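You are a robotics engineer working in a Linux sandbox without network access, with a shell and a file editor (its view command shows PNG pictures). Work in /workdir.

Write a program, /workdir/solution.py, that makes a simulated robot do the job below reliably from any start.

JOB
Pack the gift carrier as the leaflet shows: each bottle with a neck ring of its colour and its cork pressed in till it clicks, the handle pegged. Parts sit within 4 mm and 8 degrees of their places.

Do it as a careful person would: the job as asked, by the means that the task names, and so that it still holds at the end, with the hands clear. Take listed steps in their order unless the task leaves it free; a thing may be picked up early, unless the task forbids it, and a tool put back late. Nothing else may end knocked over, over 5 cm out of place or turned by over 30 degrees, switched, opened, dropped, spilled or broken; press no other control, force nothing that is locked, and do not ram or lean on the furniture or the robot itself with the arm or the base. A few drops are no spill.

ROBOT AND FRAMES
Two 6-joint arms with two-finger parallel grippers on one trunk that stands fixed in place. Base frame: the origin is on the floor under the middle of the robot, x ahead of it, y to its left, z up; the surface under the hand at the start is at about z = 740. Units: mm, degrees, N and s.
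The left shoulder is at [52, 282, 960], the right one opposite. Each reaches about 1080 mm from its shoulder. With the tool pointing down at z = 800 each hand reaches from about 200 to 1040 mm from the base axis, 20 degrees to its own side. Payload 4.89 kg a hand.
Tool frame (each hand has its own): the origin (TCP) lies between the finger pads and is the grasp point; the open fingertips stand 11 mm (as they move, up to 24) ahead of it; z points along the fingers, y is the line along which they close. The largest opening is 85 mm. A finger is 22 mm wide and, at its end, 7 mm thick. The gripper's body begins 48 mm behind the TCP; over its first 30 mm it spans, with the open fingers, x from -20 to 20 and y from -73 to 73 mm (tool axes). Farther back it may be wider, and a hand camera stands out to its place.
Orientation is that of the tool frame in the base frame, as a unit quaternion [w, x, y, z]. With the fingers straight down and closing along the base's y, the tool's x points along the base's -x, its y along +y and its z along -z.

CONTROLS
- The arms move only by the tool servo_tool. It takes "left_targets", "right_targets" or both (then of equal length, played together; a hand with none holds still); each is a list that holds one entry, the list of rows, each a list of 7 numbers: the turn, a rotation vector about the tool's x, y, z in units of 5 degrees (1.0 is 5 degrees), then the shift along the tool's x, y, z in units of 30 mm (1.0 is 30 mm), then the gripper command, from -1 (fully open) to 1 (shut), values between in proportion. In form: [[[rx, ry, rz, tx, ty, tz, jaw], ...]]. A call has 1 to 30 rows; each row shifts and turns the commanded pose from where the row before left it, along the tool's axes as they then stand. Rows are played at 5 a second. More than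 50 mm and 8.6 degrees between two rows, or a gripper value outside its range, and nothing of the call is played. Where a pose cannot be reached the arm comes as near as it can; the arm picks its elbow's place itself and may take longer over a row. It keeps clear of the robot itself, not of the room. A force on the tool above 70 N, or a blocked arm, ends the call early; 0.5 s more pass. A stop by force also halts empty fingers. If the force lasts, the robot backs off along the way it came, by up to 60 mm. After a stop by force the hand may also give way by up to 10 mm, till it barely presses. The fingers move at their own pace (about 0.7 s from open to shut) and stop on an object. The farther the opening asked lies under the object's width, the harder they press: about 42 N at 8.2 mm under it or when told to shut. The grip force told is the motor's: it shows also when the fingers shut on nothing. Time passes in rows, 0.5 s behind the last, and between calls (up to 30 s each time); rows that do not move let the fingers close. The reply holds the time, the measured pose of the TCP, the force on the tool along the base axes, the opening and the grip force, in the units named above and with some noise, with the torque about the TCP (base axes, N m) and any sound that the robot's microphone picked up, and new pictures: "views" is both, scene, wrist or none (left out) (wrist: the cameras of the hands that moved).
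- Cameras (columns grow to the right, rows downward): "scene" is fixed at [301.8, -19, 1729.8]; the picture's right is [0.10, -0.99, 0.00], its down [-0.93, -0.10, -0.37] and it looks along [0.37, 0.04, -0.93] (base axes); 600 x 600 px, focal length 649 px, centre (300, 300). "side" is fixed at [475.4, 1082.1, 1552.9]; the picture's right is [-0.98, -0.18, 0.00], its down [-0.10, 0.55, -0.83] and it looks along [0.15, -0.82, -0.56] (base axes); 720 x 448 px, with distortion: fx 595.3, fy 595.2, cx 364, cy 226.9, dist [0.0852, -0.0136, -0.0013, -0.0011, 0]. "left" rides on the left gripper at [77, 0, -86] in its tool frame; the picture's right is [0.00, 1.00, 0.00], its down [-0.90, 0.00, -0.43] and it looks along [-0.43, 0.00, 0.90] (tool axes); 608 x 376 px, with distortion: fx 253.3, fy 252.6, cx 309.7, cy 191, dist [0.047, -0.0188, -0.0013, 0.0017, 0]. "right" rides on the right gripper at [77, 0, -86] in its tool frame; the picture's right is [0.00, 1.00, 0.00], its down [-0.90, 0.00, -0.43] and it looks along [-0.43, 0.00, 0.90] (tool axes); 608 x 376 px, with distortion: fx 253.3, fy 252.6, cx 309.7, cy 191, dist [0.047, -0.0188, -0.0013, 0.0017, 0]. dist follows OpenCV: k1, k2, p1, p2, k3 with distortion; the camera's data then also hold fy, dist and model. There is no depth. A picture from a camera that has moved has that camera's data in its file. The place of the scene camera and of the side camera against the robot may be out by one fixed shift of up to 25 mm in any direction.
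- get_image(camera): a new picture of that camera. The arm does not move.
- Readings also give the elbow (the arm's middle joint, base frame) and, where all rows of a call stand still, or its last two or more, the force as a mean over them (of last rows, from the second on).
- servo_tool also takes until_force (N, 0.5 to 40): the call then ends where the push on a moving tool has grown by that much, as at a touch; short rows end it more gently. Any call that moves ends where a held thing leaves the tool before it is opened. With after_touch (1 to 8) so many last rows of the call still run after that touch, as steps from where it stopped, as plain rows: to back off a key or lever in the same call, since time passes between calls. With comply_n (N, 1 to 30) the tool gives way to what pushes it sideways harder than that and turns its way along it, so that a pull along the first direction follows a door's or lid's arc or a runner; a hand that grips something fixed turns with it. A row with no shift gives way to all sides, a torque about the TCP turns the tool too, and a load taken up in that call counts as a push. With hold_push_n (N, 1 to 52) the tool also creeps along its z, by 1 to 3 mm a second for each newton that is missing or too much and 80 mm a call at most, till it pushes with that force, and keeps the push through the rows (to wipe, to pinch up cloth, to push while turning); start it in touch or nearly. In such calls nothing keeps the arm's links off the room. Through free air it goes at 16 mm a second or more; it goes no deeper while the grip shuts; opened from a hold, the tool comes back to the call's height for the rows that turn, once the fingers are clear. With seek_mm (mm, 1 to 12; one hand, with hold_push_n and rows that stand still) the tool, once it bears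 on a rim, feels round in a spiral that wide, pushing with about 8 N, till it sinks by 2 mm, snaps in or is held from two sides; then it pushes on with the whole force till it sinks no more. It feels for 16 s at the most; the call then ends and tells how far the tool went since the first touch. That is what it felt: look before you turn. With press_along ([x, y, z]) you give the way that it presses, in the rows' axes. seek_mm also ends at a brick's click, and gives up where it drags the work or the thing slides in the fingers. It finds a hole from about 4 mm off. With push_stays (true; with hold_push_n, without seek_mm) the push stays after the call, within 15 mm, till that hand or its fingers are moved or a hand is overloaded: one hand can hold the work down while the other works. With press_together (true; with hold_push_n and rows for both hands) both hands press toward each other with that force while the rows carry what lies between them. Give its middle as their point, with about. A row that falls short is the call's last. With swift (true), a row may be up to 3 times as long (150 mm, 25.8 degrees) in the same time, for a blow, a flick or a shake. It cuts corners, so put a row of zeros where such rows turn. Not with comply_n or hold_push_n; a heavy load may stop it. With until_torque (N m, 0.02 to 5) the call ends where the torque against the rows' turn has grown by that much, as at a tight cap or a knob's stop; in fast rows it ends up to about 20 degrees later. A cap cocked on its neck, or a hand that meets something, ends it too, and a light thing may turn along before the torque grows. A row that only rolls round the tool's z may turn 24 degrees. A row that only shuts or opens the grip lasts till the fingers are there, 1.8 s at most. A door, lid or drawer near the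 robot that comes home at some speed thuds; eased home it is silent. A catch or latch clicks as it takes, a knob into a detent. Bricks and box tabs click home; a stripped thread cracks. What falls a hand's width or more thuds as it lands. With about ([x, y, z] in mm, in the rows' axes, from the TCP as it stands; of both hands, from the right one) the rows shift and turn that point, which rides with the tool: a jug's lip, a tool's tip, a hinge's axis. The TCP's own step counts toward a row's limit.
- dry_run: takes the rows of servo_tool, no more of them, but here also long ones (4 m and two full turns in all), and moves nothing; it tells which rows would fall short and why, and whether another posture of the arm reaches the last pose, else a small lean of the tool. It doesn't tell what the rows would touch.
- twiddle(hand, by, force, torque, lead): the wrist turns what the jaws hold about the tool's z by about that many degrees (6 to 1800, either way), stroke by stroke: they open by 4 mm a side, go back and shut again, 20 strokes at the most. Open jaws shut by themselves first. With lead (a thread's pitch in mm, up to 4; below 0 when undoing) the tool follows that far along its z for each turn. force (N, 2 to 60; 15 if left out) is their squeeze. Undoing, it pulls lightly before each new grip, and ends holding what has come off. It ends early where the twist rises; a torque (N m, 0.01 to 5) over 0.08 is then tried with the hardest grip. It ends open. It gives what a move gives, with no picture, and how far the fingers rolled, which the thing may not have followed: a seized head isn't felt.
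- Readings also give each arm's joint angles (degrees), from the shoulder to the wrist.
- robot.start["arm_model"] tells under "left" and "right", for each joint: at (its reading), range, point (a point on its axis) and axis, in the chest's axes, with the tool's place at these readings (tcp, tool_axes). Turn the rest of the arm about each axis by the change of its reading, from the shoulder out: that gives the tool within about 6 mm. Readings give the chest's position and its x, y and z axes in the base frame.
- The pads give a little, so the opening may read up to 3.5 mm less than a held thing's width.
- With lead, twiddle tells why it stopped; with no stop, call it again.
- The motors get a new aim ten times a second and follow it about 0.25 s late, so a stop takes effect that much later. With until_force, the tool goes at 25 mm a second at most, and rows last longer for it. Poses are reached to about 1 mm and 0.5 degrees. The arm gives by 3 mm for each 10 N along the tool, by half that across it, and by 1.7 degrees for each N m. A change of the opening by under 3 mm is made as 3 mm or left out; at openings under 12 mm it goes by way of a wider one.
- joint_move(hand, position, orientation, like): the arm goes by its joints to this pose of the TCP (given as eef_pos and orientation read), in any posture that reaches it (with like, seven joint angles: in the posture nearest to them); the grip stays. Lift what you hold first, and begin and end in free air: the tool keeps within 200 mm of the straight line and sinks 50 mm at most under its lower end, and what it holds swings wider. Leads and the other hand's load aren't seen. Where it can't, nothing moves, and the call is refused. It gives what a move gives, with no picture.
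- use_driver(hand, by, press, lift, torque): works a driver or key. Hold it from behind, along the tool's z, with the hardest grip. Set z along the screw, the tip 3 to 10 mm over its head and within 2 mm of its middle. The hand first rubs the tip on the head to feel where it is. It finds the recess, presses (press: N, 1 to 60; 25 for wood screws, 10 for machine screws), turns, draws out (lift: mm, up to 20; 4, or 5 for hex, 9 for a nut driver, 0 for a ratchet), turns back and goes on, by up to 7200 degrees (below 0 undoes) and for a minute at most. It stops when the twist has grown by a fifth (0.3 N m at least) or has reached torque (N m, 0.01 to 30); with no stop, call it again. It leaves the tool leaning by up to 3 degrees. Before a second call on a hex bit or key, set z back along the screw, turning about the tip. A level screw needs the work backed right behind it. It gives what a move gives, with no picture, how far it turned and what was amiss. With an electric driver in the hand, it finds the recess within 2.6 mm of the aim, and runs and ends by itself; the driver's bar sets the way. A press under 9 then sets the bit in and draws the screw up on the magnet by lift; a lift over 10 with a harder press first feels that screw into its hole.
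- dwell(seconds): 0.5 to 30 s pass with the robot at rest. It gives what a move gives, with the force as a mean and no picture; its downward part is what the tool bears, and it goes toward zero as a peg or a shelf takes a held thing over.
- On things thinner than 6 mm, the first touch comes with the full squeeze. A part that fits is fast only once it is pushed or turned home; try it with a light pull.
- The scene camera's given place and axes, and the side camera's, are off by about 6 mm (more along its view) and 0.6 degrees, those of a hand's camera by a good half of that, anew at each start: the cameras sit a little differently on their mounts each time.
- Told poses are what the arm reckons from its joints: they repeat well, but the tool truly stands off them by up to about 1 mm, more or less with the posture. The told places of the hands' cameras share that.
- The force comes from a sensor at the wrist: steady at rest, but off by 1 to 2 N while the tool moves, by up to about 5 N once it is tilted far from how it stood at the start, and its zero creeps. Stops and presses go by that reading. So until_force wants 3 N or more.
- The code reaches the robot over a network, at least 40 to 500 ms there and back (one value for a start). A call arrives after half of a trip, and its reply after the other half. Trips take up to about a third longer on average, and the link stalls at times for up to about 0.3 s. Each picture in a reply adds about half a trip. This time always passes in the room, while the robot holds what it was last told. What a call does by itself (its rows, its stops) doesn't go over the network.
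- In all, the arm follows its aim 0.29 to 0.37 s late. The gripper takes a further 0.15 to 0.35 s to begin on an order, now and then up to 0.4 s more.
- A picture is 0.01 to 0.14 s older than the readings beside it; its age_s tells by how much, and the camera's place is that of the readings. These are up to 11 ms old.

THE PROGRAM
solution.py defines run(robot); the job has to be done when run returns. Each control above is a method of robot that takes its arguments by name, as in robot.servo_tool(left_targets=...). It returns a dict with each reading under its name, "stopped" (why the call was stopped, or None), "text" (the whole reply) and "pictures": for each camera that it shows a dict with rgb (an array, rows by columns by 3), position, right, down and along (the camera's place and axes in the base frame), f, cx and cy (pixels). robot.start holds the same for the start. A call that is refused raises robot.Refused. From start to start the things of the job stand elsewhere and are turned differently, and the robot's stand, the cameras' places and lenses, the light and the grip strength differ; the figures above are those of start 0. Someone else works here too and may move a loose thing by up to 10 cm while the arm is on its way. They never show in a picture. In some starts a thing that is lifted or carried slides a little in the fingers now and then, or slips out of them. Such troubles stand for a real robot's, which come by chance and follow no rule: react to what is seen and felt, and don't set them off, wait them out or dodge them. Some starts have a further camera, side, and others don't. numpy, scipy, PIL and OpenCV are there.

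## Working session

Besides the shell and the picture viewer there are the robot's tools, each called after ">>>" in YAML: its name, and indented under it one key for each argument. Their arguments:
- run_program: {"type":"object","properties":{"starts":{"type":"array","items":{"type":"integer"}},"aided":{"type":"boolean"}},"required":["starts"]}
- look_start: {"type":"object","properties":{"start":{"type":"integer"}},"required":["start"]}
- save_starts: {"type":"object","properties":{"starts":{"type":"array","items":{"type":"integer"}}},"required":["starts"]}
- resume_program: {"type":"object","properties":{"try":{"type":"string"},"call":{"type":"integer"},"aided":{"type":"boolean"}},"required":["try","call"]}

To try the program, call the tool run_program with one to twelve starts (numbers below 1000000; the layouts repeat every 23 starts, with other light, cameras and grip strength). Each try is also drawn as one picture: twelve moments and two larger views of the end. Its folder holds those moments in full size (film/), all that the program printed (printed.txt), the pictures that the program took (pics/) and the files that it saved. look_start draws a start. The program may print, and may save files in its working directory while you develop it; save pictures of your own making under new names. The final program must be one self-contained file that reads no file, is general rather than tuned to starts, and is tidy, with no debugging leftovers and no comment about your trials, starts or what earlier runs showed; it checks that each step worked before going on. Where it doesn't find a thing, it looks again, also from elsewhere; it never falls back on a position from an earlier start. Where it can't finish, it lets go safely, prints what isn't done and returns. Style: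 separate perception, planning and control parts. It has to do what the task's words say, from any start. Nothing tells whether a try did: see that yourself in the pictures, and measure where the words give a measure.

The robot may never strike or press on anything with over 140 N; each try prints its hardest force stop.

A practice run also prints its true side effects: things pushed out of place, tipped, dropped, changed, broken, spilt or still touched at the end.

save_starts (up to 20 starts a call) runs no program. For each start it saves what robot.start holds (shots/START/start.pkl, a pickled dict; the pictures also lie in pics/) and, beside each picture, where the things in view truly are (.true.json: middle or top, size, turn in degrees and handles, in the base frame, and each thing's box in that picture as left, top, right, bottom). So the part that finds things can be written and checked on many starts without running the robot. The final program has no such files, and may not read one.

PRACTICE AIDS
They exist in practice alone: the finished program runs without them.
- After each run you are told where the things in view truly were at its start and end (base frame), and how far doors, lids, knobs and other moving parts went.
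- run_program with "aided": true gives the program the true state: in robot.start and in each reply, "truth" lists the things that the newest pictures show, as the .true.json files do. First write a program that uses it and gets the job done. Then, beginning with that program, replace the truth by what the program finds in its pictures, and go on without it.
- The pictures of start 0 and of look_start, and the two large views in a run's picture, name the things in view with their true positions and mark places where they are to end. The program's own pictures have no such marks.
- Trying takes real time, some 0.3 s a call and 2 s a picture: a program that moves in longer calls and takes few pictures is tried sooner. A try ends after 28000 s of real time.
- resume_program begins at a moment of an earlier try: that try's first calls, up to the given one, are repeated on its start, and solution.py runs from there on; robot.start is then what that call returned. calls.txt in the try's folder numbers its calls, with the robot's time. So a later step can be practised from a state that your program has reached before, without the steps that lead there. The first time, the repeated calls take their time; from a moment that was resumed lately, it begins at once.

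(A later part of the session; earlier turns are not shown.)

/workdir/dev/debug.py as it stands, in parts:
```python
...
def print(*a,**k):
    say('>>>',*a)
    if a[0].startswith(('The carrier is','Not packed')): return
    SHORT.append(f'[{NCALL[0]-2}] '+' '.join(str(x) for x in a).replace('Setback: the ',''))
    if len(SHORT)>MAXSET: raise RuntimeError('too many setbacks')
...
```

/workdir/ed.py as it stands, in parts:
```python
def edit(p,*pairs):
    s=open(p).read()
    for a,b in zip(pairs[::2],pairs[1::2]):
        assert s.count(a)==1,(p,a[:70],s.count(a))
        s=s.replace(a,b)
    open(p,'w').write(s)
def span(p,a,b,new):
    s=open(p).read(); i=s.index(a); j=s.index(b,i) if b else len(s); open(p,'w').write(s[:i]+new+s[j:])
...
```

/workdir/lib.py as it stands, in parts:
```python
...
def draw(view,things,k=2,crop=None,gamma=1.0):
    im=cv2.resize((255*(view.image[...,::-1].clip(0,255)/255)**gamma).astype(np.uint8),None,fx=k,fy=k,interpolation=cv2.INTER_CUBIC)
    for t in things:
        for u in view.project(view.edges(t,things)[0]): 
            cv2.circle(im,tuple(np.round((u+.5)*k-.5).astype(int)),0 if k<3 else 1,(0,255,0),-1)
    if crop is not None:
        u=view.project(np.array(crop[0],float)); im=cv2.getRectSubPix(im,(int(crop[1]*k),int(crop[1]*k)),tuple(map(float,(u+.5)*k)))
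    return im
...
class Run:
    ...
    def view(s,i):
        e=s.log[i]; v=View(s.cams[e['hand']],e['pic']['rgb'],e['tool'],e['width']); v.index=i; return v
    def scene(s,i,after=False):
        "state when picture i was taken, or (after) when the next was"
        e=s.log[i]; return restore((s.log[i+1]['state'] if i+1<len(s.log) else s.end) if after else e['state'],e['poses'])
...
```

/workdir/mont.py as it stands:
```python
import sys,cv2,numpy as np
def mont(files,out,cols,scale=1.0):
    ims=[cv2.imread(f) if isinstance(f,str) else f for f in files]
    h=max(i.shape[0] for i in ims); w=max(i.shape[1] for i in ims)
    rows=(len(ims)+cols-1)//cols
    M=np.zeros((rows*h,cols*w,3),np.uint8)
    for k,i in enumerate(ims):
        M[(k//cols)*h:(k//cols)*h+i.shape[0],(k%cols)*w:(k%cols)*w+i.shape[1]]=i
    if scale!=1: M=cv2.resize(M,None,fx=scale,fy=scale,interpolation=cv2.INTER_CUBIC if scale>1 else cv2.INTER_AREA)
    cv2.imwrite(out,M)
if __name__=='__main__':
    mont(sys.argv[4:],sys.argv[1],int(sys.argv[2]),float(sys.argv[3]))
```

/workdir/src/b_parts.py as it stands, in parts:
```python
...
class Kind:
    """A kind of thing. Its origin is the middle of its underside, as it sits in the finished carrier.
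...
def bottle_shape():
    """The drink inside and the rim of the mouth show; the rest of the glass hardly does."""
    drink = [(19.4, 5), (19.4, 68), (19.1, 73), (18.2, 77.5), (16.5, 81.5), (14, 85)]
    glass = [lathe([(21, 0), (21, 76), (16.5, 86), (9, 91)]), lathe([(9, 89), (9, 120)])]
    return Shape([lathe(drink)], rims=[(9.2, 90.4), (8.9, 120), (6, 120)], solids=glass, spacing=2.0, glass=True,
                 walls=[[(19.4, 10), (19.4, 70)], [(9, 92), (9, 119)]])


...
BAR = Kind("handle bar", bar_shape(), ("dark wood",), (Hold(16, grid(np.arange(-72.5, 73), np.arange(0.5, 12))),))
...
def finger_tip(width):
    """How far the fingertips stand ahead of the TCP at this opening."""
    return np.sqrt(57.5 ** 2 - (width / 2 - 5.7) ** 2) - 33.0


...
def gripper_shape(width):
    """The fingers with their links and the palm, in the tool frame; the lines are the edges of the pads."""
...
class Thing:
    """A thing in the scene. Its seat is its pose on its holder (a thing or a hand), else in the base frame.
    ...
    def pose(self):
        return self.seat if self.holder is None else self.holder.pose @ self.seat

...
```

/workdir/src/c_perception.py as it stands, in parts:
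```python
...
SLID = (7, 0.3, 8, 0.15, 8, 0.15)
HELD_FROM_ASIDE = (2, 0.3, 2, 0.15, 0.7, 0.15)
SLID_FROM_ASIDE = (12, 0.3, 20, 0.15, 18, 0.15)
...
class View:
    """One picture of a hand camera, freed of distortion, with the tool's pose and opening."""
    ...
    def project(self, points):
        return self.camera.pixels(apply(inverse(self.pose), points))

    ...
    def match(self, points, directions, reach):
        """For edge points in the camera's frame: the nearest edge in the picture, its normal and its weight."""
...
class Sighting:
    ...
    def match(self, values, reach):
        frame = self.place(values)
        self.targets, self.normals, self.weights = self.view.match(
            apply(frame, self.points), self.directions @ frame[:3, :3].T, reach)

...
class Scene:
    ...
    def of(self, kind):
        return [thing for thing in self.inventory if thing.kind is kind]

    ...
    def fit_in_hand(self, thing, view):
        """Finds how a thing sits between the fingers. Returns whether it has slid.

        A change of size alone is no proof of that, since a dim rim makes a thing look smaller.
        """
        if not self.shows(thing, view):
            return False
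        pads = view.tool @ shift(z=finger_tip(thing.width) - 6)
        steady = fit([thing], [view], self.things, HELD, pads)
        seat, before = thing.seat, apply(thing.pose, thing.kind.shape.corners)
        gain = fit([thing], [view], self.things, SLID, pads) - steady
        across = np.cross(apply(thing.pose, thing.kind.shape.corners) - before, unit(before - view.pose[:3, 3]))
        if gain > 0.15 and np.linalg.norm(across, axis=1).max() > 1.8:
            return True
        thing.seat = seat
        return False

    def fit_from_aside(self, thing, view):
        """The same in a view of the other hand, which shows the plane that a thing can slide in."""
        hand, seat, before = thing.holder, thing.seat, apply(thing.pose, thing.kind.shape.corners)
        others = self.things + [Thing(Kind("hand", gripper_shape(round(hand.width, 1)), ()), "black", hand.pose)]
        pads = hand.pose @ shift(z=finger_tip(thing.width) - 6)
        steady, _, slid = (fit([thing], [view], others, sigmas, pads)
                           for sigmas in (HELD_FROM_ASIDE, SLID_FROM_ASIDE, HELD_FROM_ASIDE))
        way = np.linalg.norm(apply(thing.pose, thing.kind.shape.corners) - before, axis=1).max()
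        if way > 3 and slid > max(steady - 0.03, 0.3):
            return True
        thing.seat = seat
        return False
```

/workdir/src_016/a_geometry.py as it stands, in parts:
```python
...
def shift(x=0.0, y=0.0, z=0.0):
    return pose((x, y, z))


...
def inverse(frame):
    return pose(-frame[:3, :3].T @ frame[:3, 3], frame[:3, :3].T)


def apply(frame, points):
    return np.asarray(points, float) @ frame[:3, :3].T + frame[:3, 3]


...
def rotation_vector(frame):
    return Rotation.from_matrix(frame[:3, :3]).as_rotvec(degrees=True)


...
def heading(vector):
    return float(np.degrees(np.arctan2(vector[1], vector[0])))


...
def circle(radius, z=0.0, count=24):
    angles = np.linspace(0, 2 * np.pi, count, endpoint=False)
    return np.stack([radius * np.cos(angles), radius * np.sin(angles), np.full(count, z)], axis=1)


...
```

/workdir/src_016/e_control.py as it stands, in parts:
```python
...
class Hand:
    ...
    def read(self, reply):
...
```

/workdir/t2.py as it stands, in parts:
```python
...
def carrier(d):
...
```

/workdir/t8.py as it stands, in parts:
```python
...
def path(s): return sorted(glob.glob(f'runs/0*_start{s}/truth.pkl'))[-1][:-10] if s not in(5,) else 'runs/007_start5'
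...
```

View /workdir/v/a.png

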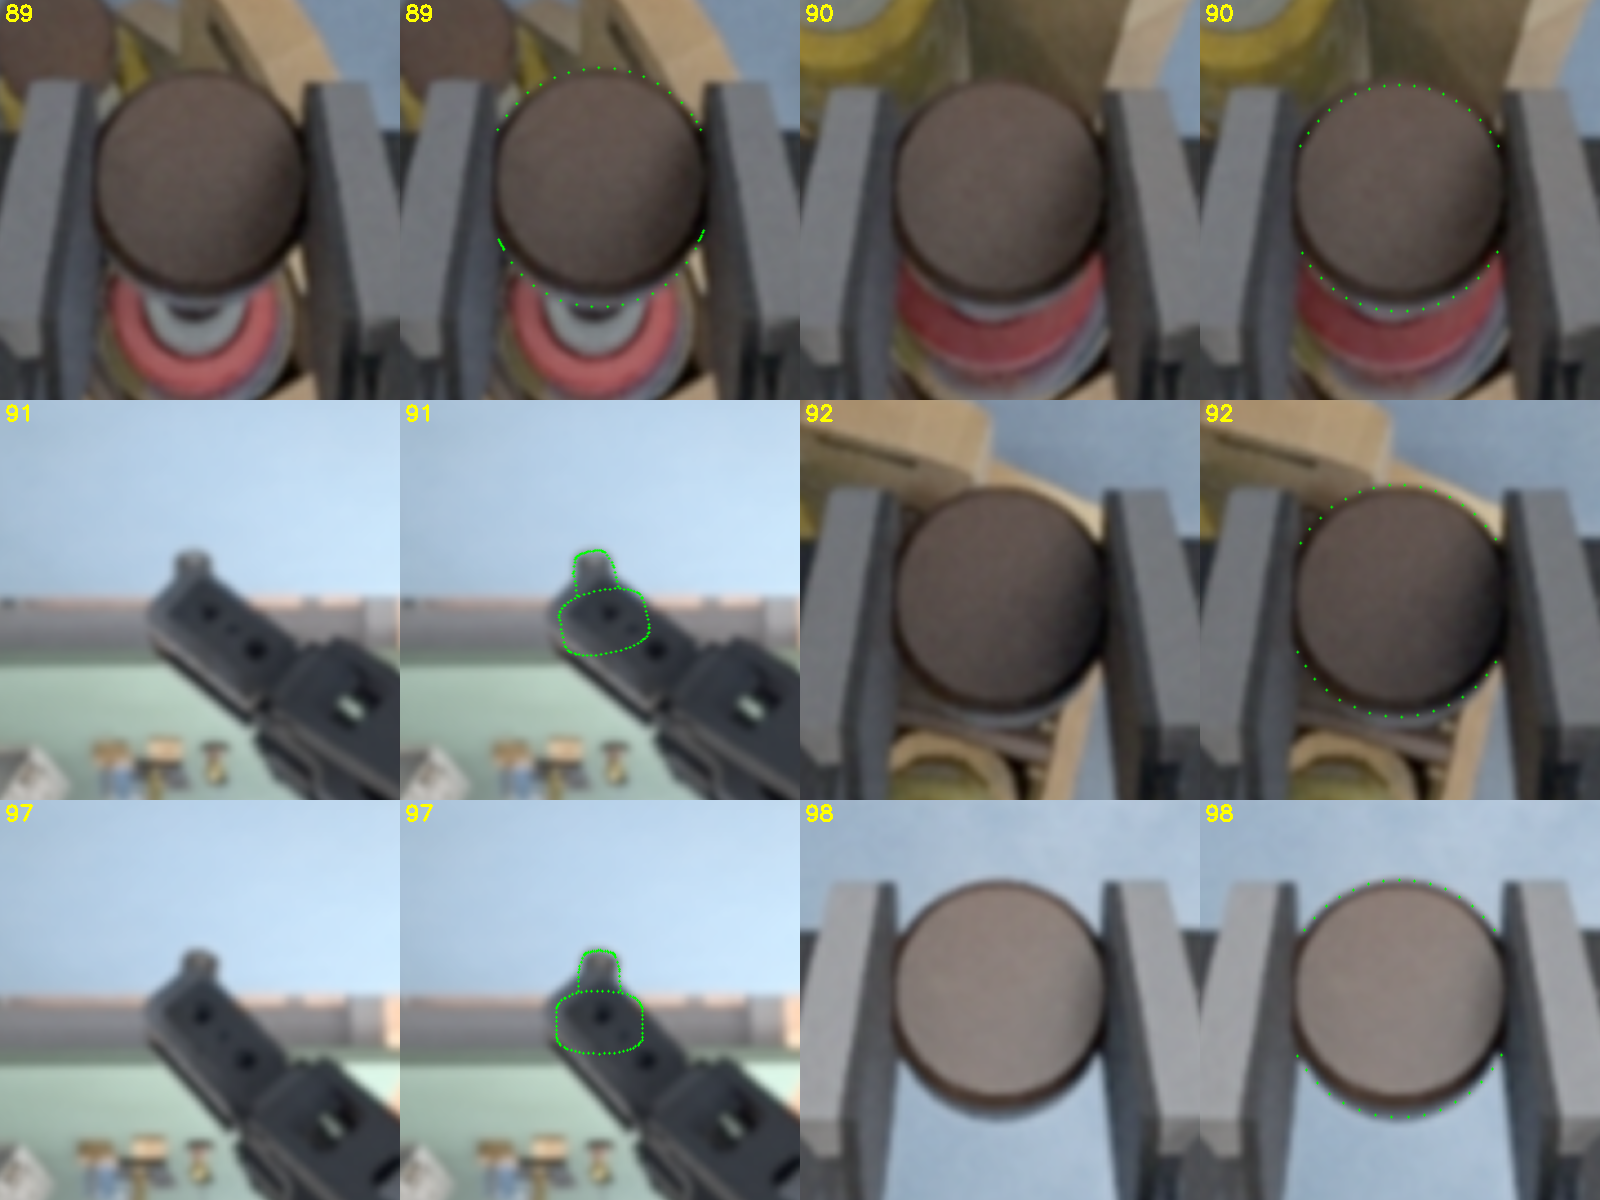

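```bash
cd /workdir && for s in 50 52 53; do echo "== $s"; awk '/TAKE handle bar/{f=1} /CENTRE/{if(f){exit}} f' runs/018_start$s/log.txt | cut -c1-175 | head -52; done
```

```text
== 50
TAKE handle bar [ 917.  -209.4  739.6] call 431 t1203 right c4.3 -20/93>-20/89 tip [56.2 -0.   6. ]
    v98 handle bar ok [-0.5  0.1 -0.  -0.   0.  -0. ] e0.91 c0.93 ERR[ 0.5 -0.2 -0.4] tilt 0/0.0
    v99 handle bar ok [-0.1  0.9 -0.1 -0.  -0.  -0.1] e0.85 c0.96 ERR[ 0.4  0.7 -0.5] tilt 0/0.0
    feel 439 free [-0.3 -0.1  0.3] F [ 0.  -1.   1.3] M [ 70   0 -10]
    open 0 15.9 grip 32.9 F [ 0.  -1.2  1.3]
    v100 aside  e0.77 [ 0.6 -0.5  0.3] e0.78 [ 0.5 -0.7  0.5] e0.78 [ 0.6 -0.7  0.5] ERR[ 1.   0.3 -0.2] tilt 0/0.1
  LEAVE [852.7 -57.7 893.2] on carrier call 446
    v101 hand  [-0.1  0.2  0.  -0.   0.1 -0.1] e0.41 alt 0.50 [-2.3  3.3 -0.5] w 15.9 F [-0.4 -0.2  0.9] ERR[-0.7  1.3 -0.3] tilt 0/0.1
    v101 carrier ok [-0.1 -1.  -0.1  0.   0.  -0. ] e0.83 c0.00 ERR[ 0.  -0.7  0.7] tilt 0/0.2
    feel 451 free [ 0.   0.3 -0.5] F [-0.6 -0.7  0.9] M [ 60 -60 -50]
    v102 hand  [-0.  -0.1  0.   0.   0.   0. ] e0.57 alt 0.58 [-1.8  2.9 -0.6] w 15.9 F [-0.8 -0.7  0.7] ERR[-0.2  0.6 -0.6] tilt 0/0.1
    v102 carrier ok [0. 0. 0. 0. 0. 0.] unseen ERR[ 0.  -0.7  0.7] tilt 0/0.2
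    feel 456 HIT [ 0.  -1.4 -0.5] F [-0.8 -1.4  1. ] M [110 -90 -60]
    push BLOCKED F [-0.8 -1.4  1. ] M [110 -90 -60]
    v103 carrier ok [0. 0. 0. 0. 0. 0.] unseen ERR[ 0.  -8.7  0.7] tilt 0/0.2
    feel 460 free [ 0.3 -1.  -0.6] F [-0.2 -3.1  1.1] M [ 20 -40 -80]
    push BLOCKED F [-0.1 -3.5  1.4] M [ 30 -70 -80]
    v104 carrier ok [0. 0. 0. 0. 0. 0.] unseen ERR[ 0.  -8.7  0.7] tilt 0/0.2
    feel 465 free [-0.1 -1.  -0.6] F [-1.2 -3.9  1.1] M [ 80 -90 -70]
    push BLOCKED F [-1.2 -3.8  1.1] M [  90 -120  -80]
    v105 carrier ok [0. 0. 0. 0. 0. 0.] unseen ERR[ 0.  -8.7  0.7] tilt 0/0.2
    feel 470 free [ 0.3 -0.8  0.7] F [-0.4 -3.6  1.3] M [  0 -40 -60]
    push BLOCKED F [-0.2 -3.5  1.2] M [ 10 -40 -80]
    v106 carrier ok [0. 0. 0. 0. 0. 0.] unseen ERR[ 0.  -8.7  0.7] tilt 0/0.2
    feel 475 free [-0.3 -0.5  0.4] F [-0.7 -3.3  0.2] M [-10 -70 -80]
    push BLOCKED F [-0.7 -3.5  0.7] M [-20 -20 -50]
    v107 carrier ok [0. 0. 0. 0. 0. 0.] unseen ERR[ 0.  -9.7  0.7] tilt 0/0.2
    feel 480 free [ 0.3 -0.1 -0.2] F [-0.4 -4.1  1.1] M [ 50 -30 -60]
    push BLOCKED F [-0.5 -3.9  1.2] M [ 20 -70 -60]
    v108 carrier ok [0. 0. 0. 0. 0. 0.] unseen ERR[ 0.  -9.7  0.7] tilt 0/0.2
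    feel 485 free [ 0.3 -0.3 -0.4] F [-0.1 -3.6  0.4] M [130   0 -40]
    push BLOCKED F [-0.2 -4.1  0.4] M [140 -50 -50]
    v109 carrier ok [0. 0. 0. 0. 0. 0.] unseen ERR[ 0.  -9.7  0.7] tilt 0/0.2
>>> Setback: the handle bar does not go through its slots.
    v110 aside SLID e0.36 [1.8 0.3 0.6] e0.78 [-0.2 -1.5  3.7] e0.78 [-0.1 -1.5  3.7] ERR[-0.4  0.7 -0.2] tilt 4/4.0
  LEAVE [852.5 -58.7 893. ] on carrier call 494
    v111 hand  [-0.1 -0.1 -0.   0.   0.1  0. ] e0.38 alt 0.44 [-2.6  3.5 -0.3] w 15.9 F [-0.5 -0.7  1.1] ERR[ 0.  -1.4  0.3] tilt 0/0.2
    v111 carrier ok [ 0.3  7.7 -0.1 -0.   0.   0. ] e0.82 c0.00 ERR[ 0.3 -1.9  0.6] tilt 0/0.1
    feel 499 free [-0.   0.6  0.2] F [-0.5 -0.7  1. ] M [ 30 -60 -50]
    v112 hand  [ 0.1  0.3  0.1 -0.   0.1 -0. ] e0.59 alt 0.63 [-3.   4.3 -0.9] w 15.9 F [-0.5 -0.8  0.9] ERR[ 0.2 -0.5  0.8] tilt 0/0.2
    v112 carrier ok [0. 0. 0. 0. 0. 0.] unseen ERR[ 0.3 -1.9  0.6] tilt 0/0.1
    feel 504 free [-0.  -0.4 -0.3] F [-0.5 -0.9  0.8] M [ 60 -30 -40]
    push ok F [-0.4 -1.   0.8] M [ 60 -50 -30]
    feel 507 free [-0.5  0.2  0. ] F [-0.9 -1.2  0.4] M [110 -90 -90]
    push ok F [-0.8 -1.2  0.6] M [110 -50 -80]
    feel 510 free [ 0.1  0.3 -0.1] F [-0.9 -1.7  1.1] M [ 130 -110  -80]
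    push ok F [-0.9 -1.6  0.9] M [ 120 -100  -80]
    feel 513 free [0.3 0.9 0.1] F [-0.7 -0.7  1.2] M [ 20 -90 -70]
    push ok F [-0.7 -0.9  1.1] M [ 30 -70 -50]
    feel 516 free [-0.   0.2 -0.1] F [-0.3 -1.4  1.4] M [120 -20 -40]
    push ok F [-0.5 -1.1  1.5] M [ 60 -10 -30]
  reached [ 0.   0.3 -0.1 -0.  -0.  -0.2] F [-0.5 -1.1  1.5]
== 52
TAKE handle bar [ 861.1 -196.6  739.4] call 448 t1139 right c4.0 -20/102>-20/91 tip [56.2 -0.   6. ]
    v101 handle bar ok [-0.3  0.3  0.  -0.  -0.  -0. ] e0.93 c0.92 ERR[-0.2  0.7 -0.6] tilt 0/0.0
    v102 handle bar ok [ 0.2  0.5 -0.1  0.   0.  -0.1] e0.87 c0.97 ERR[-0.   1.2 -0.6] tilt 0/0.0
    feel 457 free [ 0.1  0.1 -1.1] F [-1.1  1.3  1.1] M [-250 -160  -20]
    open 0 15.8 grip 33.5 F [-1.2  1.3  1.1]
    v103 aside  e0.66 [-0.3 -0.2  0. ] e0.66 [-0.4 -0.3  0.1] e0.66 [-0.4 -0.3  0.1] ERR[ 0.3  0.1 -0.5] tilt 1/0.5
  LEAVE [794.8 -16.9 891.4] on carrier call 464
    v104 hand  [-0.3 -0.  -0.  -0.   0.1 -0.1] e0.46 alt 0.49 [-1.8  3.  -1.2] w 15.8 F [-1.4  1.6  0.8] ERR[-0.5  2.  -1. ] tilt 0/0.3
    v104 carrier ok [ 0.1  0.7  0.1 -0.  -0.  -0.1] e0.69 c0.00 ERR[-0.6  0.9 -0.7] tilt 0/0.0
    feel 469 free [0.2 0.6 0.2] F [-1.5  1.4  0.6] M [-260 -200  -50]
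    v105 hand  [-0.  -0.1  0.  -0.   0.1 -0. ] e0.41 alt 0.41 [-0.6  1.1 -0.1] w 15.8 F [-1.6  1.5  0.6] ERR[-0.7  1.3 -0.7] tilt 0/0.3
    v105 carrier ok [0. 0. 0. 0. 0. 0.] unseen ERR[-0.6  0.9 -0.7] tilt 0/0.0
    feel 474 free [ 0.5  0.1 -0.4] F [-1.3  0.9  0.6] M [-170 -180  -10]
    push ok F [-1.1  0.9  0.7] M [-190 -140  -10]
    feel 477 free [-0.1  1.  -0.5] F [-1.5  1.1  0.5] M [-200 -220  -60]
    push ok F [-1.5  1.1  0.6] M [-190 -210  -60]
    feel 480 free [ 0.   0.9 -0.6] F [-1.3  1.5  0.7] M [-260 -180  -40]
    push ok F [-1.3  1.5  0.6] M [-270 -190  -40]
    feel 483 free [-0.  -0.  -0.2] F [-0.9  1.2  0.5] M [-220 -140  -30]
    push ok F [-1.   1.   0.6] M [-180 -140  -30]
    feel 486 HIT [ 0.5 -7.2 -0. ] F [-1.8  1.9  0.8] M [-320 -210  -50]
    push BLOCKED F [-1.8  1.9  0.8] M [-320 -210  -50]
    v106 carrier ok [-0.2  2.3  0.5 -0.  -0.   0. ] e0.74 c0.93 ERR[-0.8  1.2 -0.2] tilt 0/0.0
    feel 490 free [ 0.1 -0.2  0.8] F [-1.4 -1.4  0.8] M [-320 -210  -70]
    push BLOCKED F [-1.4 -1.5  0.6] M [-290 -170  -50]
    v107 carrier ok [-0.4  8.7  0.3 -0.   0.  -0.1] e0.76 c0.93 ERR[-0.2  0.9  0. ] tilt 0/0.0
>>> Setback: the carrier has moved.
    v108 aside SLID e0.25 [0.7 1.6 0.5] e0.65 [-1.7 -0.4  4.3] e0.65 [-1.8 -0.4  4.3] ERR[0.7 0.2 0. ] tilt 4/4.4
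  LEAVE [794.3  -5.1 892.3] on carrier call 499
    v109 hand  [ 0.3 -0.2  0.1  0.   0.1  0. ] e0.50 alt 0.57 [-1.7  4.  -0. ] w 15.8 F [-1.2  1.6  0.9] ERR[-0.3  0.7  0.5] tilt 0/0.2
    v109 carrier ok [-0.1 -0.4 -0.1 -0.   0.   0. ] e0.72 c0.00 ERR[-0.3  0.4 -0. ] tilt 0/0.0
    feel 504 free [-0.  -0.1  0.4] F [-1.5  1.6  0.9] M [-280 -190  -80]
    v110 hand  [-0.1  0.   0.   0.   0.1 -0. ] e0.39 alt 0.41 [-2.   3.8 -0.7] w 15.8 F [-1.6  1.6  0.9] ERR[-0.7  1.3 -0.6] tilt 0/0.3
    v110 carrier ok [ 0.2 -0.1 -0.   0.  -0.  -0. ] e0.75 c0.85 ERR[-0.1  0.3 -0. ] tilt 0/0.0
    feel 509 free [ 0.3 -0.4  0.3] F [-1.7  1.2  0.6] M [-280 -240  -90]
    push ok F [-1.8  1.3  0.6] M [-310 -240  -70]
    feel 512 free [-0.3 -0.5  0.7] F [-1.3  1.2  0.8] M [-240 -200  -60]
    push ok F [-1.4  1.2  0.7] M [-260 -200  -60]
    feel 515 free [-0.1  0.6  0.9] F [-1.6  1.3  0.8] M [-240 -220  -60]
    push ok F [-1.8  1.1  0.7] M [-210 -250  -70]
    feel 518 free [0.  0.4 0.6] F [-1.4  1.4  1.2] M [-300 -210  -70]
    push ok F [-1.4  1.4  1. ] M [-300 -180  -50]
    feel 521 free [ 0.1 -0.   0.2] F [-1.2  1.3  1. ] M [-290 -170  -70]
    push ok F [-1.4  1.2  0.9] M [-240 -170  -80]
  reached [ 0.   0.   0.5 -0.1  0.2  0. ] F [-1.4  1.2  0.9]
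    v111 carrier ok [-0.2  0.4  0.1 -0.   0.   0.1] e0.77 c0.83 ERR[-0.3  0.7  0.1] tilt 0/0.0
    v111 handle bar ok [-0.2 -0.8  0.1 -0.  -0.   0. ] e0.58 ERR[-0.9  0.5  0.4] tilt 0/0.0
== 53
TAKE handle bar [917.8  95.6 739.6] call 412 t1036 right c5.9 -30/74>-30/22 tip [-56.2   0.    7.5]
    v93 handle bar ok [ 0.4  0.  -0.1 -0.  -0.  -0. ] e0.89 c0.92 ERR[ 0.3 -0.4 -0.5] tilt 0/0.0
    v94 handle bar ok [-0.   0.1 -0.1  0.  -0.  -0. ] e0.69 c0.93 ERR[ 0.2 -0.3 -0.6] tilt 0/0.0
    feel 421 free [0.1 0.8 0. ] F [-1.3  1.4  1. ] M [-210 -120  -80]
    open 0 16.0 grip 41.2 F [-1.1  1.8  1.3]
    v95 aside  e0.88 [-0.3 -0.8  0.1] e0.88 [-0.3 -0.8  0.1] e0.89 [-0.2 -0.8  0.1] ERR[-0.4  0.1 -0.4] tilt 0/0.2
  LEAVE [613.3  90.9 892. ] on carrier call 428
    v96 hand  [-0.6  0.  -0.1  0.   0.1  0. ] e0.35 alt 0.44 [-0.7 -0.3  1.7] w 16.0 F [-0.7  0.1  0.1] ERR[ 0.5 -0.2  2.7] tilt 2/0.2
    v96 carrier ok [ 0.  -0.5 -0.   0.  -0.   0.4] e0.67 c0.00 ERR[-0.3 -0.1 -0.3] tilt 0/0.1
    feel 433 free [-0.   0.2  0. ] F [-1.   0.7 -0.8] M [ -30 -120  -40]
    v97 hand  [-0.1  0.2  0.  -0.   0.1 -0. ] e0.22 alt 0.28 [ 1.  -2.4  3.2] w 16.0 F [-1.2  0.5 -0.7] ERR[ 0.1 -0.2  1.7] tilt 2/0.3
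    v97 carrier ok [-0.1  0.  -0.1 -0.   0.  -0.2] e0.67 c0.00 ERR[-0.3 -0.  -0.4] tilt 0/0.1
    feel 438 free [-0.3 -0.1  0.4] F [-3.6 -1.1 -0.5] M [  60 -100   40]
    push BLOCKED F [-3.9 -1.3 -0.7] M [ 100 -160   40]
    v98 carrier ok [ 9.1  3.5 -0.  -0.  -0.  -0. ] e0.65 c0.00 ERR[-0.2 -0.6 -0.4] tilt 0/0.1
>>> Setback: the carrier has moved.
    v99 aside SLID e0.31 [1.2 1.  0.4] e0.87 [-1.2 -0.3  4.4] e0.88 [-1.2 -0.3  4.4] ERR[-0.   0.1 -0.3] tilt 4/4.2
  LEAVE [622.4  93.9 891.9] on carrier call 447
    v100 hand  [ 0.7  0.1  0.2 -0.   0.1 -0. ] e0.62 alt 0.64 [-0.4  2.4 -0.5] w 16.0 F [-0.3  0.4 -0.7] ERR[-0.7  0.  -0.3] tilt 0/0.2
    v100 carrier ok [-0.  -0.1 -0.   0.  -0.   0.3] e0.64 c0.00 ERR[-0.3 -0.6 -0.4] tilt 0/0.1
    feel 452 free [0.5 0.3 0.6] F [-1.3  1.1 -0.3] M [ -70 -110  -70]
    v101 hand  [ 0.1 -0.2  0.   0.1  0.1  0.1] e0.37 alt 0.38 [ 0.2 -0.1 -0.3] w 16.0 F [-1.2  0.9 -0.1] ERR[-0.9 -0.8  0.1] tilt 0/0.3
    v101 carrier ok [-0.2 -0.  -0.1 -0.  -0.  -0.2] e0.61 c0.87 ERR[-0.5 -0.6 -0.6] tilt 0/0.1
    feel 457 free [-0.2 -0.2 -0. ] F [-1.8  1.1 -1.1] M [ -70 -240  -80]
    push ok F [-1.7  1.  -1. ] M [ -80 -210 -100]
    feel 460 free [-0.7  0.1  0.4] F [-0.8  0.5 -0.7] M [  0 -80 -20]
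    push ok F [-1.   0.4 -0.8] M [  20 -100  -20]
    feel 463 free [-0.8  0.  -0.6] F [-2.3  0.5 -1. ] M [   0 -280  -60]
    push ok F [-1.9  0.6 -1.1] M [  10 -230  -40]
    feel 466 free [-0.2  0.2 -0.1] F [-1.6  0.3 -1. ] M [  30 -210  -30]
    push ok F [-1.7  0.3 -0.9] M [  60 -200    0]
    feel 469 HIT [-8.6 -2.9 -0.2] F [-0.7  0.6 -0.3] M [  40 -170  -20]
    push BLOCKED F [-0.7  0.6 -0.3] M [  40 -170  -20]
    v102 carrier ok [ 1.8  0.9  0.3 -0.   0.  -0.1] e0.69 c0.94 ERR[ 0.4 -0.8 -0.3] tilt 0/0.1
    feel 473 free [-0.4  0.2 -0.9] F [-1.8  0.  -0.5] M [  50 -200  -10]
    push ok F [-2.   0.  -0.7] M [  40 -240  -30]
  reached [-0.5  0.5 -0.9  0.1  0.1  0.1] F [-2.   0.  -0.7]
    v103 carrier ok [ 0.8 -0.   0.2 -0.   0.  -0.1] e0.76 c0.94 ERR[ 0.2 -0.8 -0.1] tilt 0/0.1
    v103 handle bar ok [ 0.5 -0.1  0.2 -0.   0.  -0.1] e0.35 ERR[-0.1 -1.   0.2] tilt 0/0.1
```

```bash
cd /workdir && export OMP_NUM_THREADS=1; cat > t32.py <<'EOF'
from lib import *
for name,idx in (('018_start50',range(100,114)),('018_start52',range(103,112)),('018_start53',range(95,104))):
    r=Run(name); print(name)
    for i in idx:
        e=r.log[i]; sc=r.scene(i); bar=sc.of(BAR)[0]
        U=[u for u in e['truth'] if 'bar' in u['name']]; C=[u for u in e['truth'] if 'carrier' in u['name']]
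        print(i,e['call'],e['hand'],'est',bar.middle,'head %.1f'%heading(bar.pose[:3,0]),'| true',U and (U[0]['centre'],U[0]['tilt'],U[0].get('turn')),'| carrier est',sc.carrier.pose[:3,3],'%.1f'%heading(sc.carrier.pose[:3,0]),C and (C[0]['centre'],C[0].get('turn')))
print(U,C)
EOF
python3 t32.py
```

```text
018_start50
100 446 left est [ 684.99  -60.65 1027.79] head 179.9 | true ([684.0, -61.0, 1028.0], 0, None) | carrier est [853.37 -34.63 740.88] -90.8 ([853.0, -35.0, 828.0], None)
101 449 right est [ 850.65 -179.83  940.75] head -90.8 | true ([851.0, -181.0, 941.0], 0, None) | carrier est [853.37 -34.63 740.88] -90.8 ([853.0, -35.0, 828.0], None)
102 452 right est [ 850.7 -180.4  898.4] head -90.7 | true ([851.0, -181.0, 899.0], 0, None) | carrier est [853.24 -35.62 740.73] -90.8 ([853.0, -35.0, 828.0], None)
103 458 right est [ 850.77 -180.48  898.58] head -90.7 | true ([851.0, -182.0, 895.0], 4, None) | carrier est [853.24 -35.62 740.73] -90.8 ([853.0, -27.0, 828.0], None)
104 463 right est [ 850.69 -181.38  900.27] head -90.7 | true ([851.0, -182.0, 897.0], 4, None) | carrier est [853.24 -35.62 740.73] -90.8 ([853.0, -27.0, 828.0], None)
105 468 right est [ 850.99 -180.58  896.07] head -90.7 | true ([851.0, -182.0, 893.0], 4, None) | carrier est [853.24 -35.62 740.73] -90.8 ([853.0, -27.0, 828.0], None)
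106 473 right est [ 852.5  -180.29  898.95] head -90.7 | true ([853.0, -181.0, 896.0], 4, None) | carrier est [853.24 -35.62 740.73] -90.8 ([853.0, -27.0, 828.0], None)
107 478 right est [ 849.19 -180.08  898.87] head -90.7 | true ([849.0, -181.0, 896.0], 4, None) | carrier est [853.24 -35.62 740.73] -90.8 ([853.0, -26.0, 828.0], None)
108 483 right est [ 850.69 -179.99  902.25] head -90.7 | true ([851.0, -181.0, 899.0], 4, None) | carrier est [853.24 -35.62 740.73] -90.8 ([853.0, -26.0, 828.0], None)
109 488 right est [ 850.9  -180.24  894.69] head -90.7 | true ([851.0, -181.0, 891.0], 4, None) | carrier est [853.24 -35.62 740.73] -90.8 ([853.0, -26.0, 828.0], None)
110 494 left est [ 685.63  -59.22 1026.42] head -179.7 | true ([684.0, -60.0, 1024.0], 4, None) | carrier est [853.24 -35.62 740.73] -90.8 ([853.0, -26.0, 828.0], None)
111 497 right est [ 850.93 -180.52  941.36] head -91.0 | true ([851.0, -179.0, 941.0], 0, None) | carrier est [853.24 -35.62 740.73] -90.8 ([853.0, -26.0, 828.0], None)
112 500 right est [ 851.48 -172.42  899.03] head -91.0 | true ([851.0, -172.0, 898.0], 0, None) | carrier est [853.49 -27.88 740.61] -90.8 ([853.0, -26.0, 828.0], None)
113 520 right est [853.08 -50.98 898.9 ] head -90.8 | true ([853.0, -50.0, 898.0], 0, None) | carrier est [853.49 -27.88 740.61] -90.8 ([853.0, -26.0, 828.0], None)
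018_start52
103 464 left est [ 685.25  -59.9  1028.51] head -179.9 | true ([685.0, -60.0, 1029.0], 1, None) | carrier est [794.23   6.19 739.13] -88.8 ([795.0, 6.0, 828.0], None)
104 467 right est [ 797.51 -139.3   940.99] head -88.8 | true ([798.0, -141.0, 942.0], 0, None) | carrier est [794.23   6.19 739.13] -88.8 ([795.0, 6.0, 828.0], None)
105 470 right est [ 797.25 -137.72  897.39] head -88.8 | true ([798.0, -139.0, 898.0], 0, None) | carrier est [794.36   6.9  739.26] -88.9 ([795.0, 6.0, 828.0], None)
106 488 right est [795.37 -32.11 897.48] head -88.7 | true ([796.0, -34.0, 898.0], 1, None) | carrier est [794.36   6.9  739.26] -88.9 ([795.0, 8.0, 828.0], None)
107 493 right est [794.99 -29.69 898.19] head -88.8 | true ([796.0, -31.0, 899.0], 2, None) | carrier est [794.17   9.21 739.78] -88.9 ([794.0, 17.0, 828.0], None)
108 499 left est [ 685.08  -59.74 1028.88] head 180.0 | true ([684.0, -60.0, 1025.0], 4, None) | carrier est [793.75  17.86 740.04] -89.0 ([794.0, 17.0, 828.0], None)
109 502 right est [ 796.45 -127.05  941.77] head -88.8 | true ([797.0, -128.0, 941.0], 0, None) | carrier est [793.75  17.86 740.04] -89.0 ([794.0, 17.0, 828.0], None)
110 505 right est [ 796.36 -127.75  898.45] head -88.9 | true ([797.0, -129.0, 899.0], 0, None) | carrier est [793.67  17.44 739.99] -88.9 ([794.0, 17.0, 828.0], None)
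111 525 right est [794.35  -5.72 898.29] head -89.0 | true ([795.0, -7.0, 898.0], 0, None) | carrier est [793.86  17.32 739.99] -89.0 ([794.0, 17.0, 828.0], None)
018_start53
95 428 left est [ 687.55  -58.92 1028.56] head 0.0 | true ([688.0, -59.0, 1029.0], 0, None) | carrier est [634.79  99.35 739.75] 21.9 ([635.0, 99.0, 828.0], None)
96 431 right est [500.02  45.62 941.39] head 21.9 | true ([500.0, 46.0, 939.0], 2, None) | carrier est [634.79  99.35 739.75] 21.9 ([635.0, 99.0, 828.0], None)
97 434 right est [500.16  44.51 897.76] head 22.3 | true ([500.0, 45.0, 896.0], 2, None) | carrier est [634.8   98.83 739.72] 22.2 ([635.0, 99.0, 828.0], None)
98 441 right est [500.43  44.38 898.32] head 21.9 | true ([500.0, 44.0, 897.0], 1, None) | carrier est [634.74  98.87 739.63] 22.0 ([644.0, 103.0, 828.0], None)
99 447 left est [ 688.    -59.71 1027.96] head 0.0 | true ([687.0, -60.0, 1024.0], 4, None) | carrier est [643.86 102.35 739.59] 22.0 ([644.0, 103.0, 828.0], None)
100 450 right est [508.91  48.04 941.43] head 22.0 | true ([509.0, 48.0, 941.0], 0, None) | carrier est [643.86 102.35 739.59] 22.0 ([644.0, 103.0, 828.0], None)
101 453 right est [510.02  47.5  898.22] head 22.1 | true ([511.0, 48.0, 898.0], 0, None) | carrier est [643.82 102.26 739.56] 22.3 ([644.0, 103.0, 828.0], None)
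102 471 right est [607.42  87.7  897.87] head 22.0 | true ([608.0, 89.0, 898.0], 1, None) | carrier est [643.62 102.26 739.42] 22.1 ([645.0, 104.0, 828.0], None)
103 477 right est [623.35  95.03 898.03] head 22.0 | true ([624.0, 96.0, 898.0], 0, None) | carrier est [645.45 103.11 739.73] 22.0 ([646.0, 104.0, 828.0], None)
[{'name': 'handle bar', 'centre': [624.0, 96.0, 898.0], 'size': [162.0, 16.0, 12.0], 'yaw': 22.0, 'tilt': 0, 'foot_top_z': [892.0, 904.0]}] [{'name': 'bottle carrier', 'centre': [646.0, 104.0, 828.0], 'size': [116.0, 110.0, 176.0], 'yaw': 22.0, 'tilt': 0, 'foot_top_z': [740.0, 916.0]}]
```

```bash
cd /workdir && export OMP_NUM_THREADS=1; for d in runs/01[3-8]_start*; do if [ -f $d/log.txt ]; then awk -v d=$d '/TAKE handle bar/{f=1; printf "%s %s %s %s %s %s %s|", substr(d,6), $(NF-6),$(NF-4),$(NF-3),$(NF-2),$(NF-1),$NF} /CENTRE/{if(f){exit}} f&&/open 0/{printf " grip %s", $5} f&&/(hand|aside).*tilt/{printf " %s", $NF} f&&/BLOCKED/{printf " B"} END{if(f)print ""}' $d/log.txt; fi; done
```

```text
013_start1 right +0/13>+0/-89 tip [73.5 0. 1.5]| grip 42.9
013_start15 right +10/-87>+10/30 tip [0. 0. 4.5]| 0/0.0 0/0.0 grip 41.4 0/0.1 0/0.1 0/0.0013_start15 left +0/30>+0/-81 tip [-73.5 0. 1.5]| 0/0.0 0/0.0 grip 41.5013_start15 left -0/-118>+0/-81 tip [-73.5 0. 1.5]| 0/0.0 0/0.0 grip 41.6013_start15 left -0/-118>+0/-81 tip [-73.5 0. 1.5]| 0/0.0 0/0.0 grip 41.7
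013_start20 left +0/-169>+0/96 tip [-73.5 0. 1.5]| grip 31.3
014_start15 c4.3 tip [56.2 -0. 6. ]| 0/0.0 0/0.0 grip 41.8 0/0.2 0/0.2 0/0.1 0/0.1 0/0.2
014_start20 c4.0 tip [-56.2 0. 6. ]| 0/0.0 0/0.0 grip 30.6 0/0.3 0/0.3 0/0.3 1/0.1 B B B B 0/0.2
016_start1 c4.0 tip [56.2 -0. 6. ]| 0/0.0 0/0.0 grip 42.9 0/0.2 0/0.1 0/0.1
016_start13 c6.1 tip [-60.5 0. 6. ]| 0/0.0 0/0.0 grip 37.7 0/0.2 0/0.2 0/0.0
016_start17 c4.0 tip [56.2 -0. 6. ]| 0/0.0 0/0.0 grip 33.5 0/0.1 1/0.3 0/0.0
018_start48 c6.3 tip [56.2 0. 9. ]| 0/0.0 0/0.0 grip 43.3 0/0.3 0/0.2 0/0.2 0/0.1
018_start49 c5.7 tip [-51.9 0. 6. ]| 0/0.0 0/0.0 grip 40.8 0/0.1 0/0.3 0/0.3 B 0/0.1
018_start50 c4.3 tip [56.2 -0. 6. ]| 0/0.0 0/0.0 grip 32.9 0/0.1 0/0.1 0/0.1 B B B B B B B 4/4.0 0/0.2 0/0.2 0/0.1
018_start51 c11.1 tip [51.9 0. 12. ]| 0/0.0 0/0.0 grip 30.9 1/2.3 1/0.3 1/0.3 0/0.1
018_start52 c4.0 tip [56.2 -0. 6. ]| 0/0.0 0/0.0 grip 33.5 1/0.5 0/0.3 0/0.3 B B 4/4.4 0/0.2 0/0.3 0/0.0
018_start53 right -30/74>-30/22 tip [-56.2 0. 7.5]| 0/0.0 0/0.0 grip 41.2 0/0.2 2/0.2 2/0.3 B 4/4.2 0/0.2 0/0.3 B 0/0.1
018_start54 left +50/106>+50/88 tip [-56.2 0. 10.5]| 0/0.0 0/0.0 grip 34.4 0/0.1 0/0.5 0/0.5 0/0.1
018_start55 c5.2 tip [-56.2 0. 6. ]| 0/0.0 0/0.0 grip 35.9 0/0.3 0/0.5 0/0.5 0/0.1
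018_start56 c4.7 tip [-56.2 0. 6. ]| 0/0.0 0/0.0 grip 32.9 0/0.3 0/0.3 0/0.3 0/0.1
018_start58 c4.0 tip [-56.2 0. 6. ]| 0/0.0 0/0.0 grip 35.6 0/0.2 0/0.4 0/0.4 0/0.1
```

```bash
cd /workdir && export OMP_NUM_THREADS=1; cat > t33.py <<'EOF'
from lib import *
o=[]
for name,i0,i in (('018_start57',44,45),('018_start55',44,45)):
    r=Run(name); sc0=r.scene(i0); t0=[t for t in sc0.things if isinstance(t.holder,FakeHand)][0]
    sc=r.scene(i); t=[t for t in sc.things if isinstance(t.holder,FakeHand)][0]; t.seat=t0.seat
    v=r.view(i)
    for d in (0,1):
        im=draw(v,[t] if d else [],4.5,(t.middle,150),gamma=.8)
        if d:
            for z in range(0,125,10):
                u=(v.project(apply(t.pose,(0,0,z)))-v.project(t.middle))*4.5+150*4.5/2
                cv2.putText(im,str(z),(int(u[0])+130,int(u[1])+4),0,.4,(0,0,255),1); cv2.circle(im,(int(u[0]),int(u[1])),2,(0,0,255),-1)
        o.append(im[:,150:530].copy())
mont(o,'v/a.png',4)
EOF
python3 t33.py
```

```text
(no output)
```

View /workdir/v/a.png

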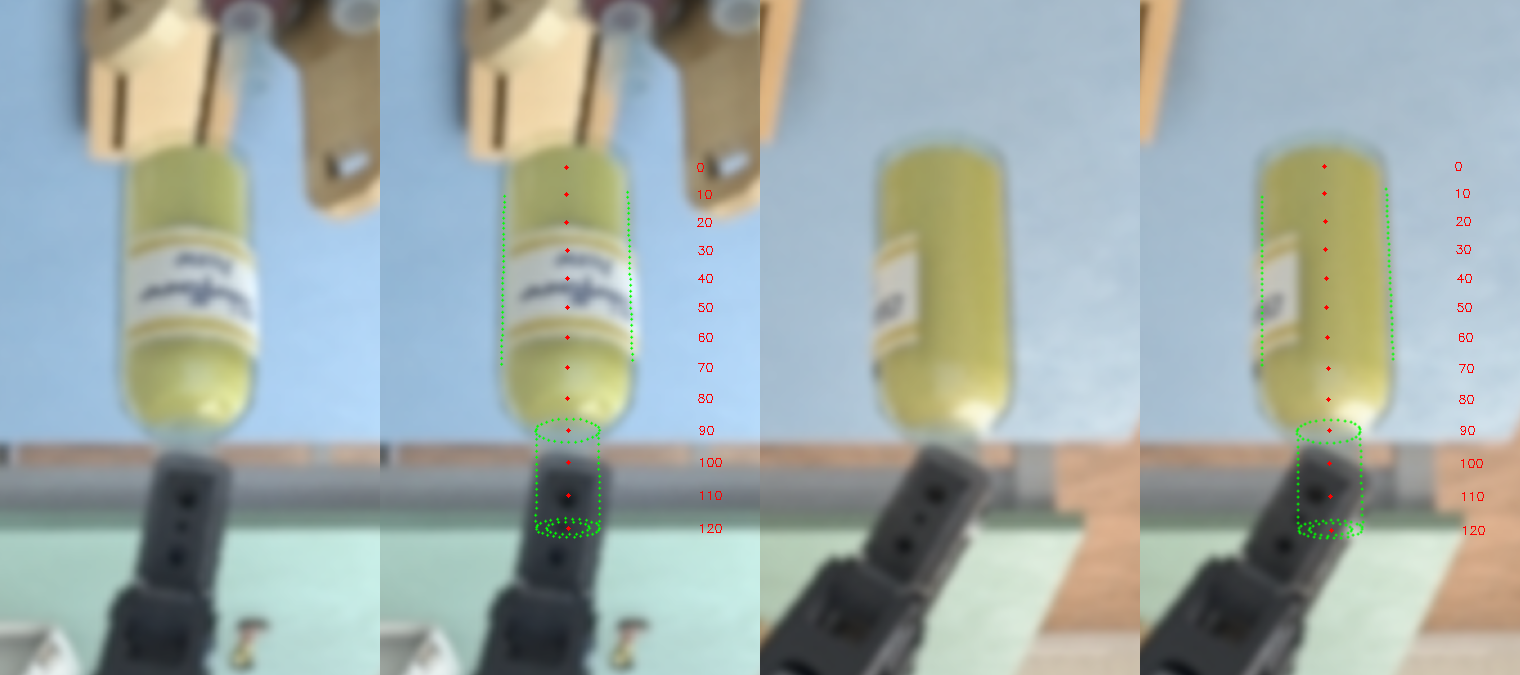

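```bash
cd /workdir && cp -r src src_018 && export OMP_NUM_THREADS=1; cat ed.py; cat > /tmp/e1.py <<'EOF'
import sys; sys.path.insert(0,'/workdir')
from ed import *
edit(B,"walls=[[(19.4, 10), (19.4, 70)], [(9, 92), (9, 119)]])","walls=[[(16, 5)] + drink, [(9, 92), (9, 119)]])")
span(C,"    def fit_from_aside(","        thing.seat = seat\n        return False\n" ,"XXX") if 0 else None
s=open(C).read()
i=s.index("    def fit_from_aside(")
s=s[:i]+'''    def fit_from_both_hands(self, thing, views):
        """The same with a view of the other hand too, which shows the plane that a thing can slide in."""
        hand, seat, before = thing.holder, thing.seat, apply(thing.pose, thing.kind.shape.corners)
        others = self.things + [Thing(Kind("hand", gripper_shape(round(hand.width, 1)), ()), "black", hand.pose)]
        pads = hand.pose @ shift(z=finger_tip(thing.width) - 6)
        steady, _, _, slid = (fit([thing], views, others, sigmas, pads)
                              for sigmas in (HELD_FROM_ASIDE, SLID_FROM_ASIDE, SLID, HELD_FROM_ASIDE))
        way = np.linalg.norm(apply(thing.pose, thing.kind.shape.corners) - before, axis=1).max()
        if way > 3 and slid > max(steady - 0.03, 0.3):
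            return True
        thing.seat = seat
        return False
'''
open(C,'w').write(s)
EOF
python3 /tmp/e1.py; cat > t34.py <<'EOF'
from lib import *
import re
key={'handle bar':'bar','slot-up divider':'divider','slot-down divider':'divider'}
def err(t,e):
    if not e['truth']: return ''
    k=key.get(t.kind.name,t.kind.name)
    U=[u for u in e['truth'] if k in u['name'] and 'carrier' not in u['name']]
    if not U: return ''
    u=min(U,key=lambda u:np.linalg.norm(u['centre']-t.middle)); d=t.middle-u['centre']
    return '' if np.linalg.norm(d)>40 else f'E{d.round(1)} {u["tilt"]%180}/{np.degrees(np.arccos(min(1,abs(t.pose[2,2])))):.1f}'
six=lambda T:np.concatenate([T[:3,3],rotation_vector(T)])[[0,2,4]].round(1)
FITS=[]; _fit=fit
def fit(*a,**k):
    r=_fit(*a,**k); FITS.append(r); return r
for name in sys.argv[1:]:
    r=Run(name)
    for l in open(f'runs/{name}/log.txt'):
        m=re.match(r'\s+v(\d+) aside',l)
        if not m: continue
        i=int(m[1]); e=r.log[i]; sc=r.scene(i); t=[t for t in sc.things if isinstance(t.holder,FakeHand)][0]
        if i+1>=len(r.log): continue
        n=r.log[i+1]; h=t.holder
        if n['hand']!=h.name or n['width']>45: continue
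        h.width=t.width=n['width']; own=View(r.cams[h.name],n['pic']['rgb'],h.pose,n['width']); s0=t.seat; out=[]
        for views in ([r.view(i)],[r.view(i),own]):
            t.seat=s0; FITS.clear(); res=sc.fit_from_both_hands(t,views)
            out.append(f'{"SLID" if res else "    "} {FITS[0]:.2f}>{FITS[-1]:.2f} {six(t.seat@inverse(s0))} {err(t,e)}')
        FITS.clear(); t.seat=t.seat; again=sc.fit_in_hand(t,own)
        print(name[9:],i,t.kind.name[:7],out[0].ljust(62),'|',out[1].ljust(62),'AGAIN' if again else '',np.round(FITS,2))
EOF
(python3 t34.py 018_start49 018_start50 018_start52 018_start53 > /tmp/o1 &  python3 t34.py 018_start55 018_start57 018_start58 018_start51 > /tmp/o2; wait); cat /tmp/o1 /tmp/o2
```

```text
def edit(p,*pairs):
    s=open(p).read()
    for a,b in zip(pairs[::2],pairs[1::2]):
        assert s.count(a)==1,(p,a[:70],s.count(a))
        s=s.replace(a,b)
    open(p,'w').write(s)
def span(p,a,b,new):
    s=open(p).read(); i=s.index(a); j=s.index(b,i) if b else len(s); open(p,'w').write(s[:i]+new+s[j:])
A,B,C,D,E,F=['/workdir/src/'+n+'.py' for n in ('a_geometry','b_parts','c_perception','d_planning','e_control','f_job')]Traceback (most recent call last):
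  File "/workdir/t34.py", line 27, in <module>
    out.append(f'{"SLID" if res else "    "} {FITS[0]:.2f}>{FITS[-1]:.2f} {six(t.seat@inverse(s0))} {err(t,e)}')
                                              ~~~~^^^
IndexError: list index out of range
Traceback (most recent call last):
  File "/workdir/t34.py", line 27, in <module>
    out.append(f'{"SLID" if res else "    "} {FITS[0]:.2f}>{FITS[-1]:.2f} {six(t.seat@inverse(s0))} {err(t,e)}')
                                              ~~~~^^^
IndexError: list index out of range
```

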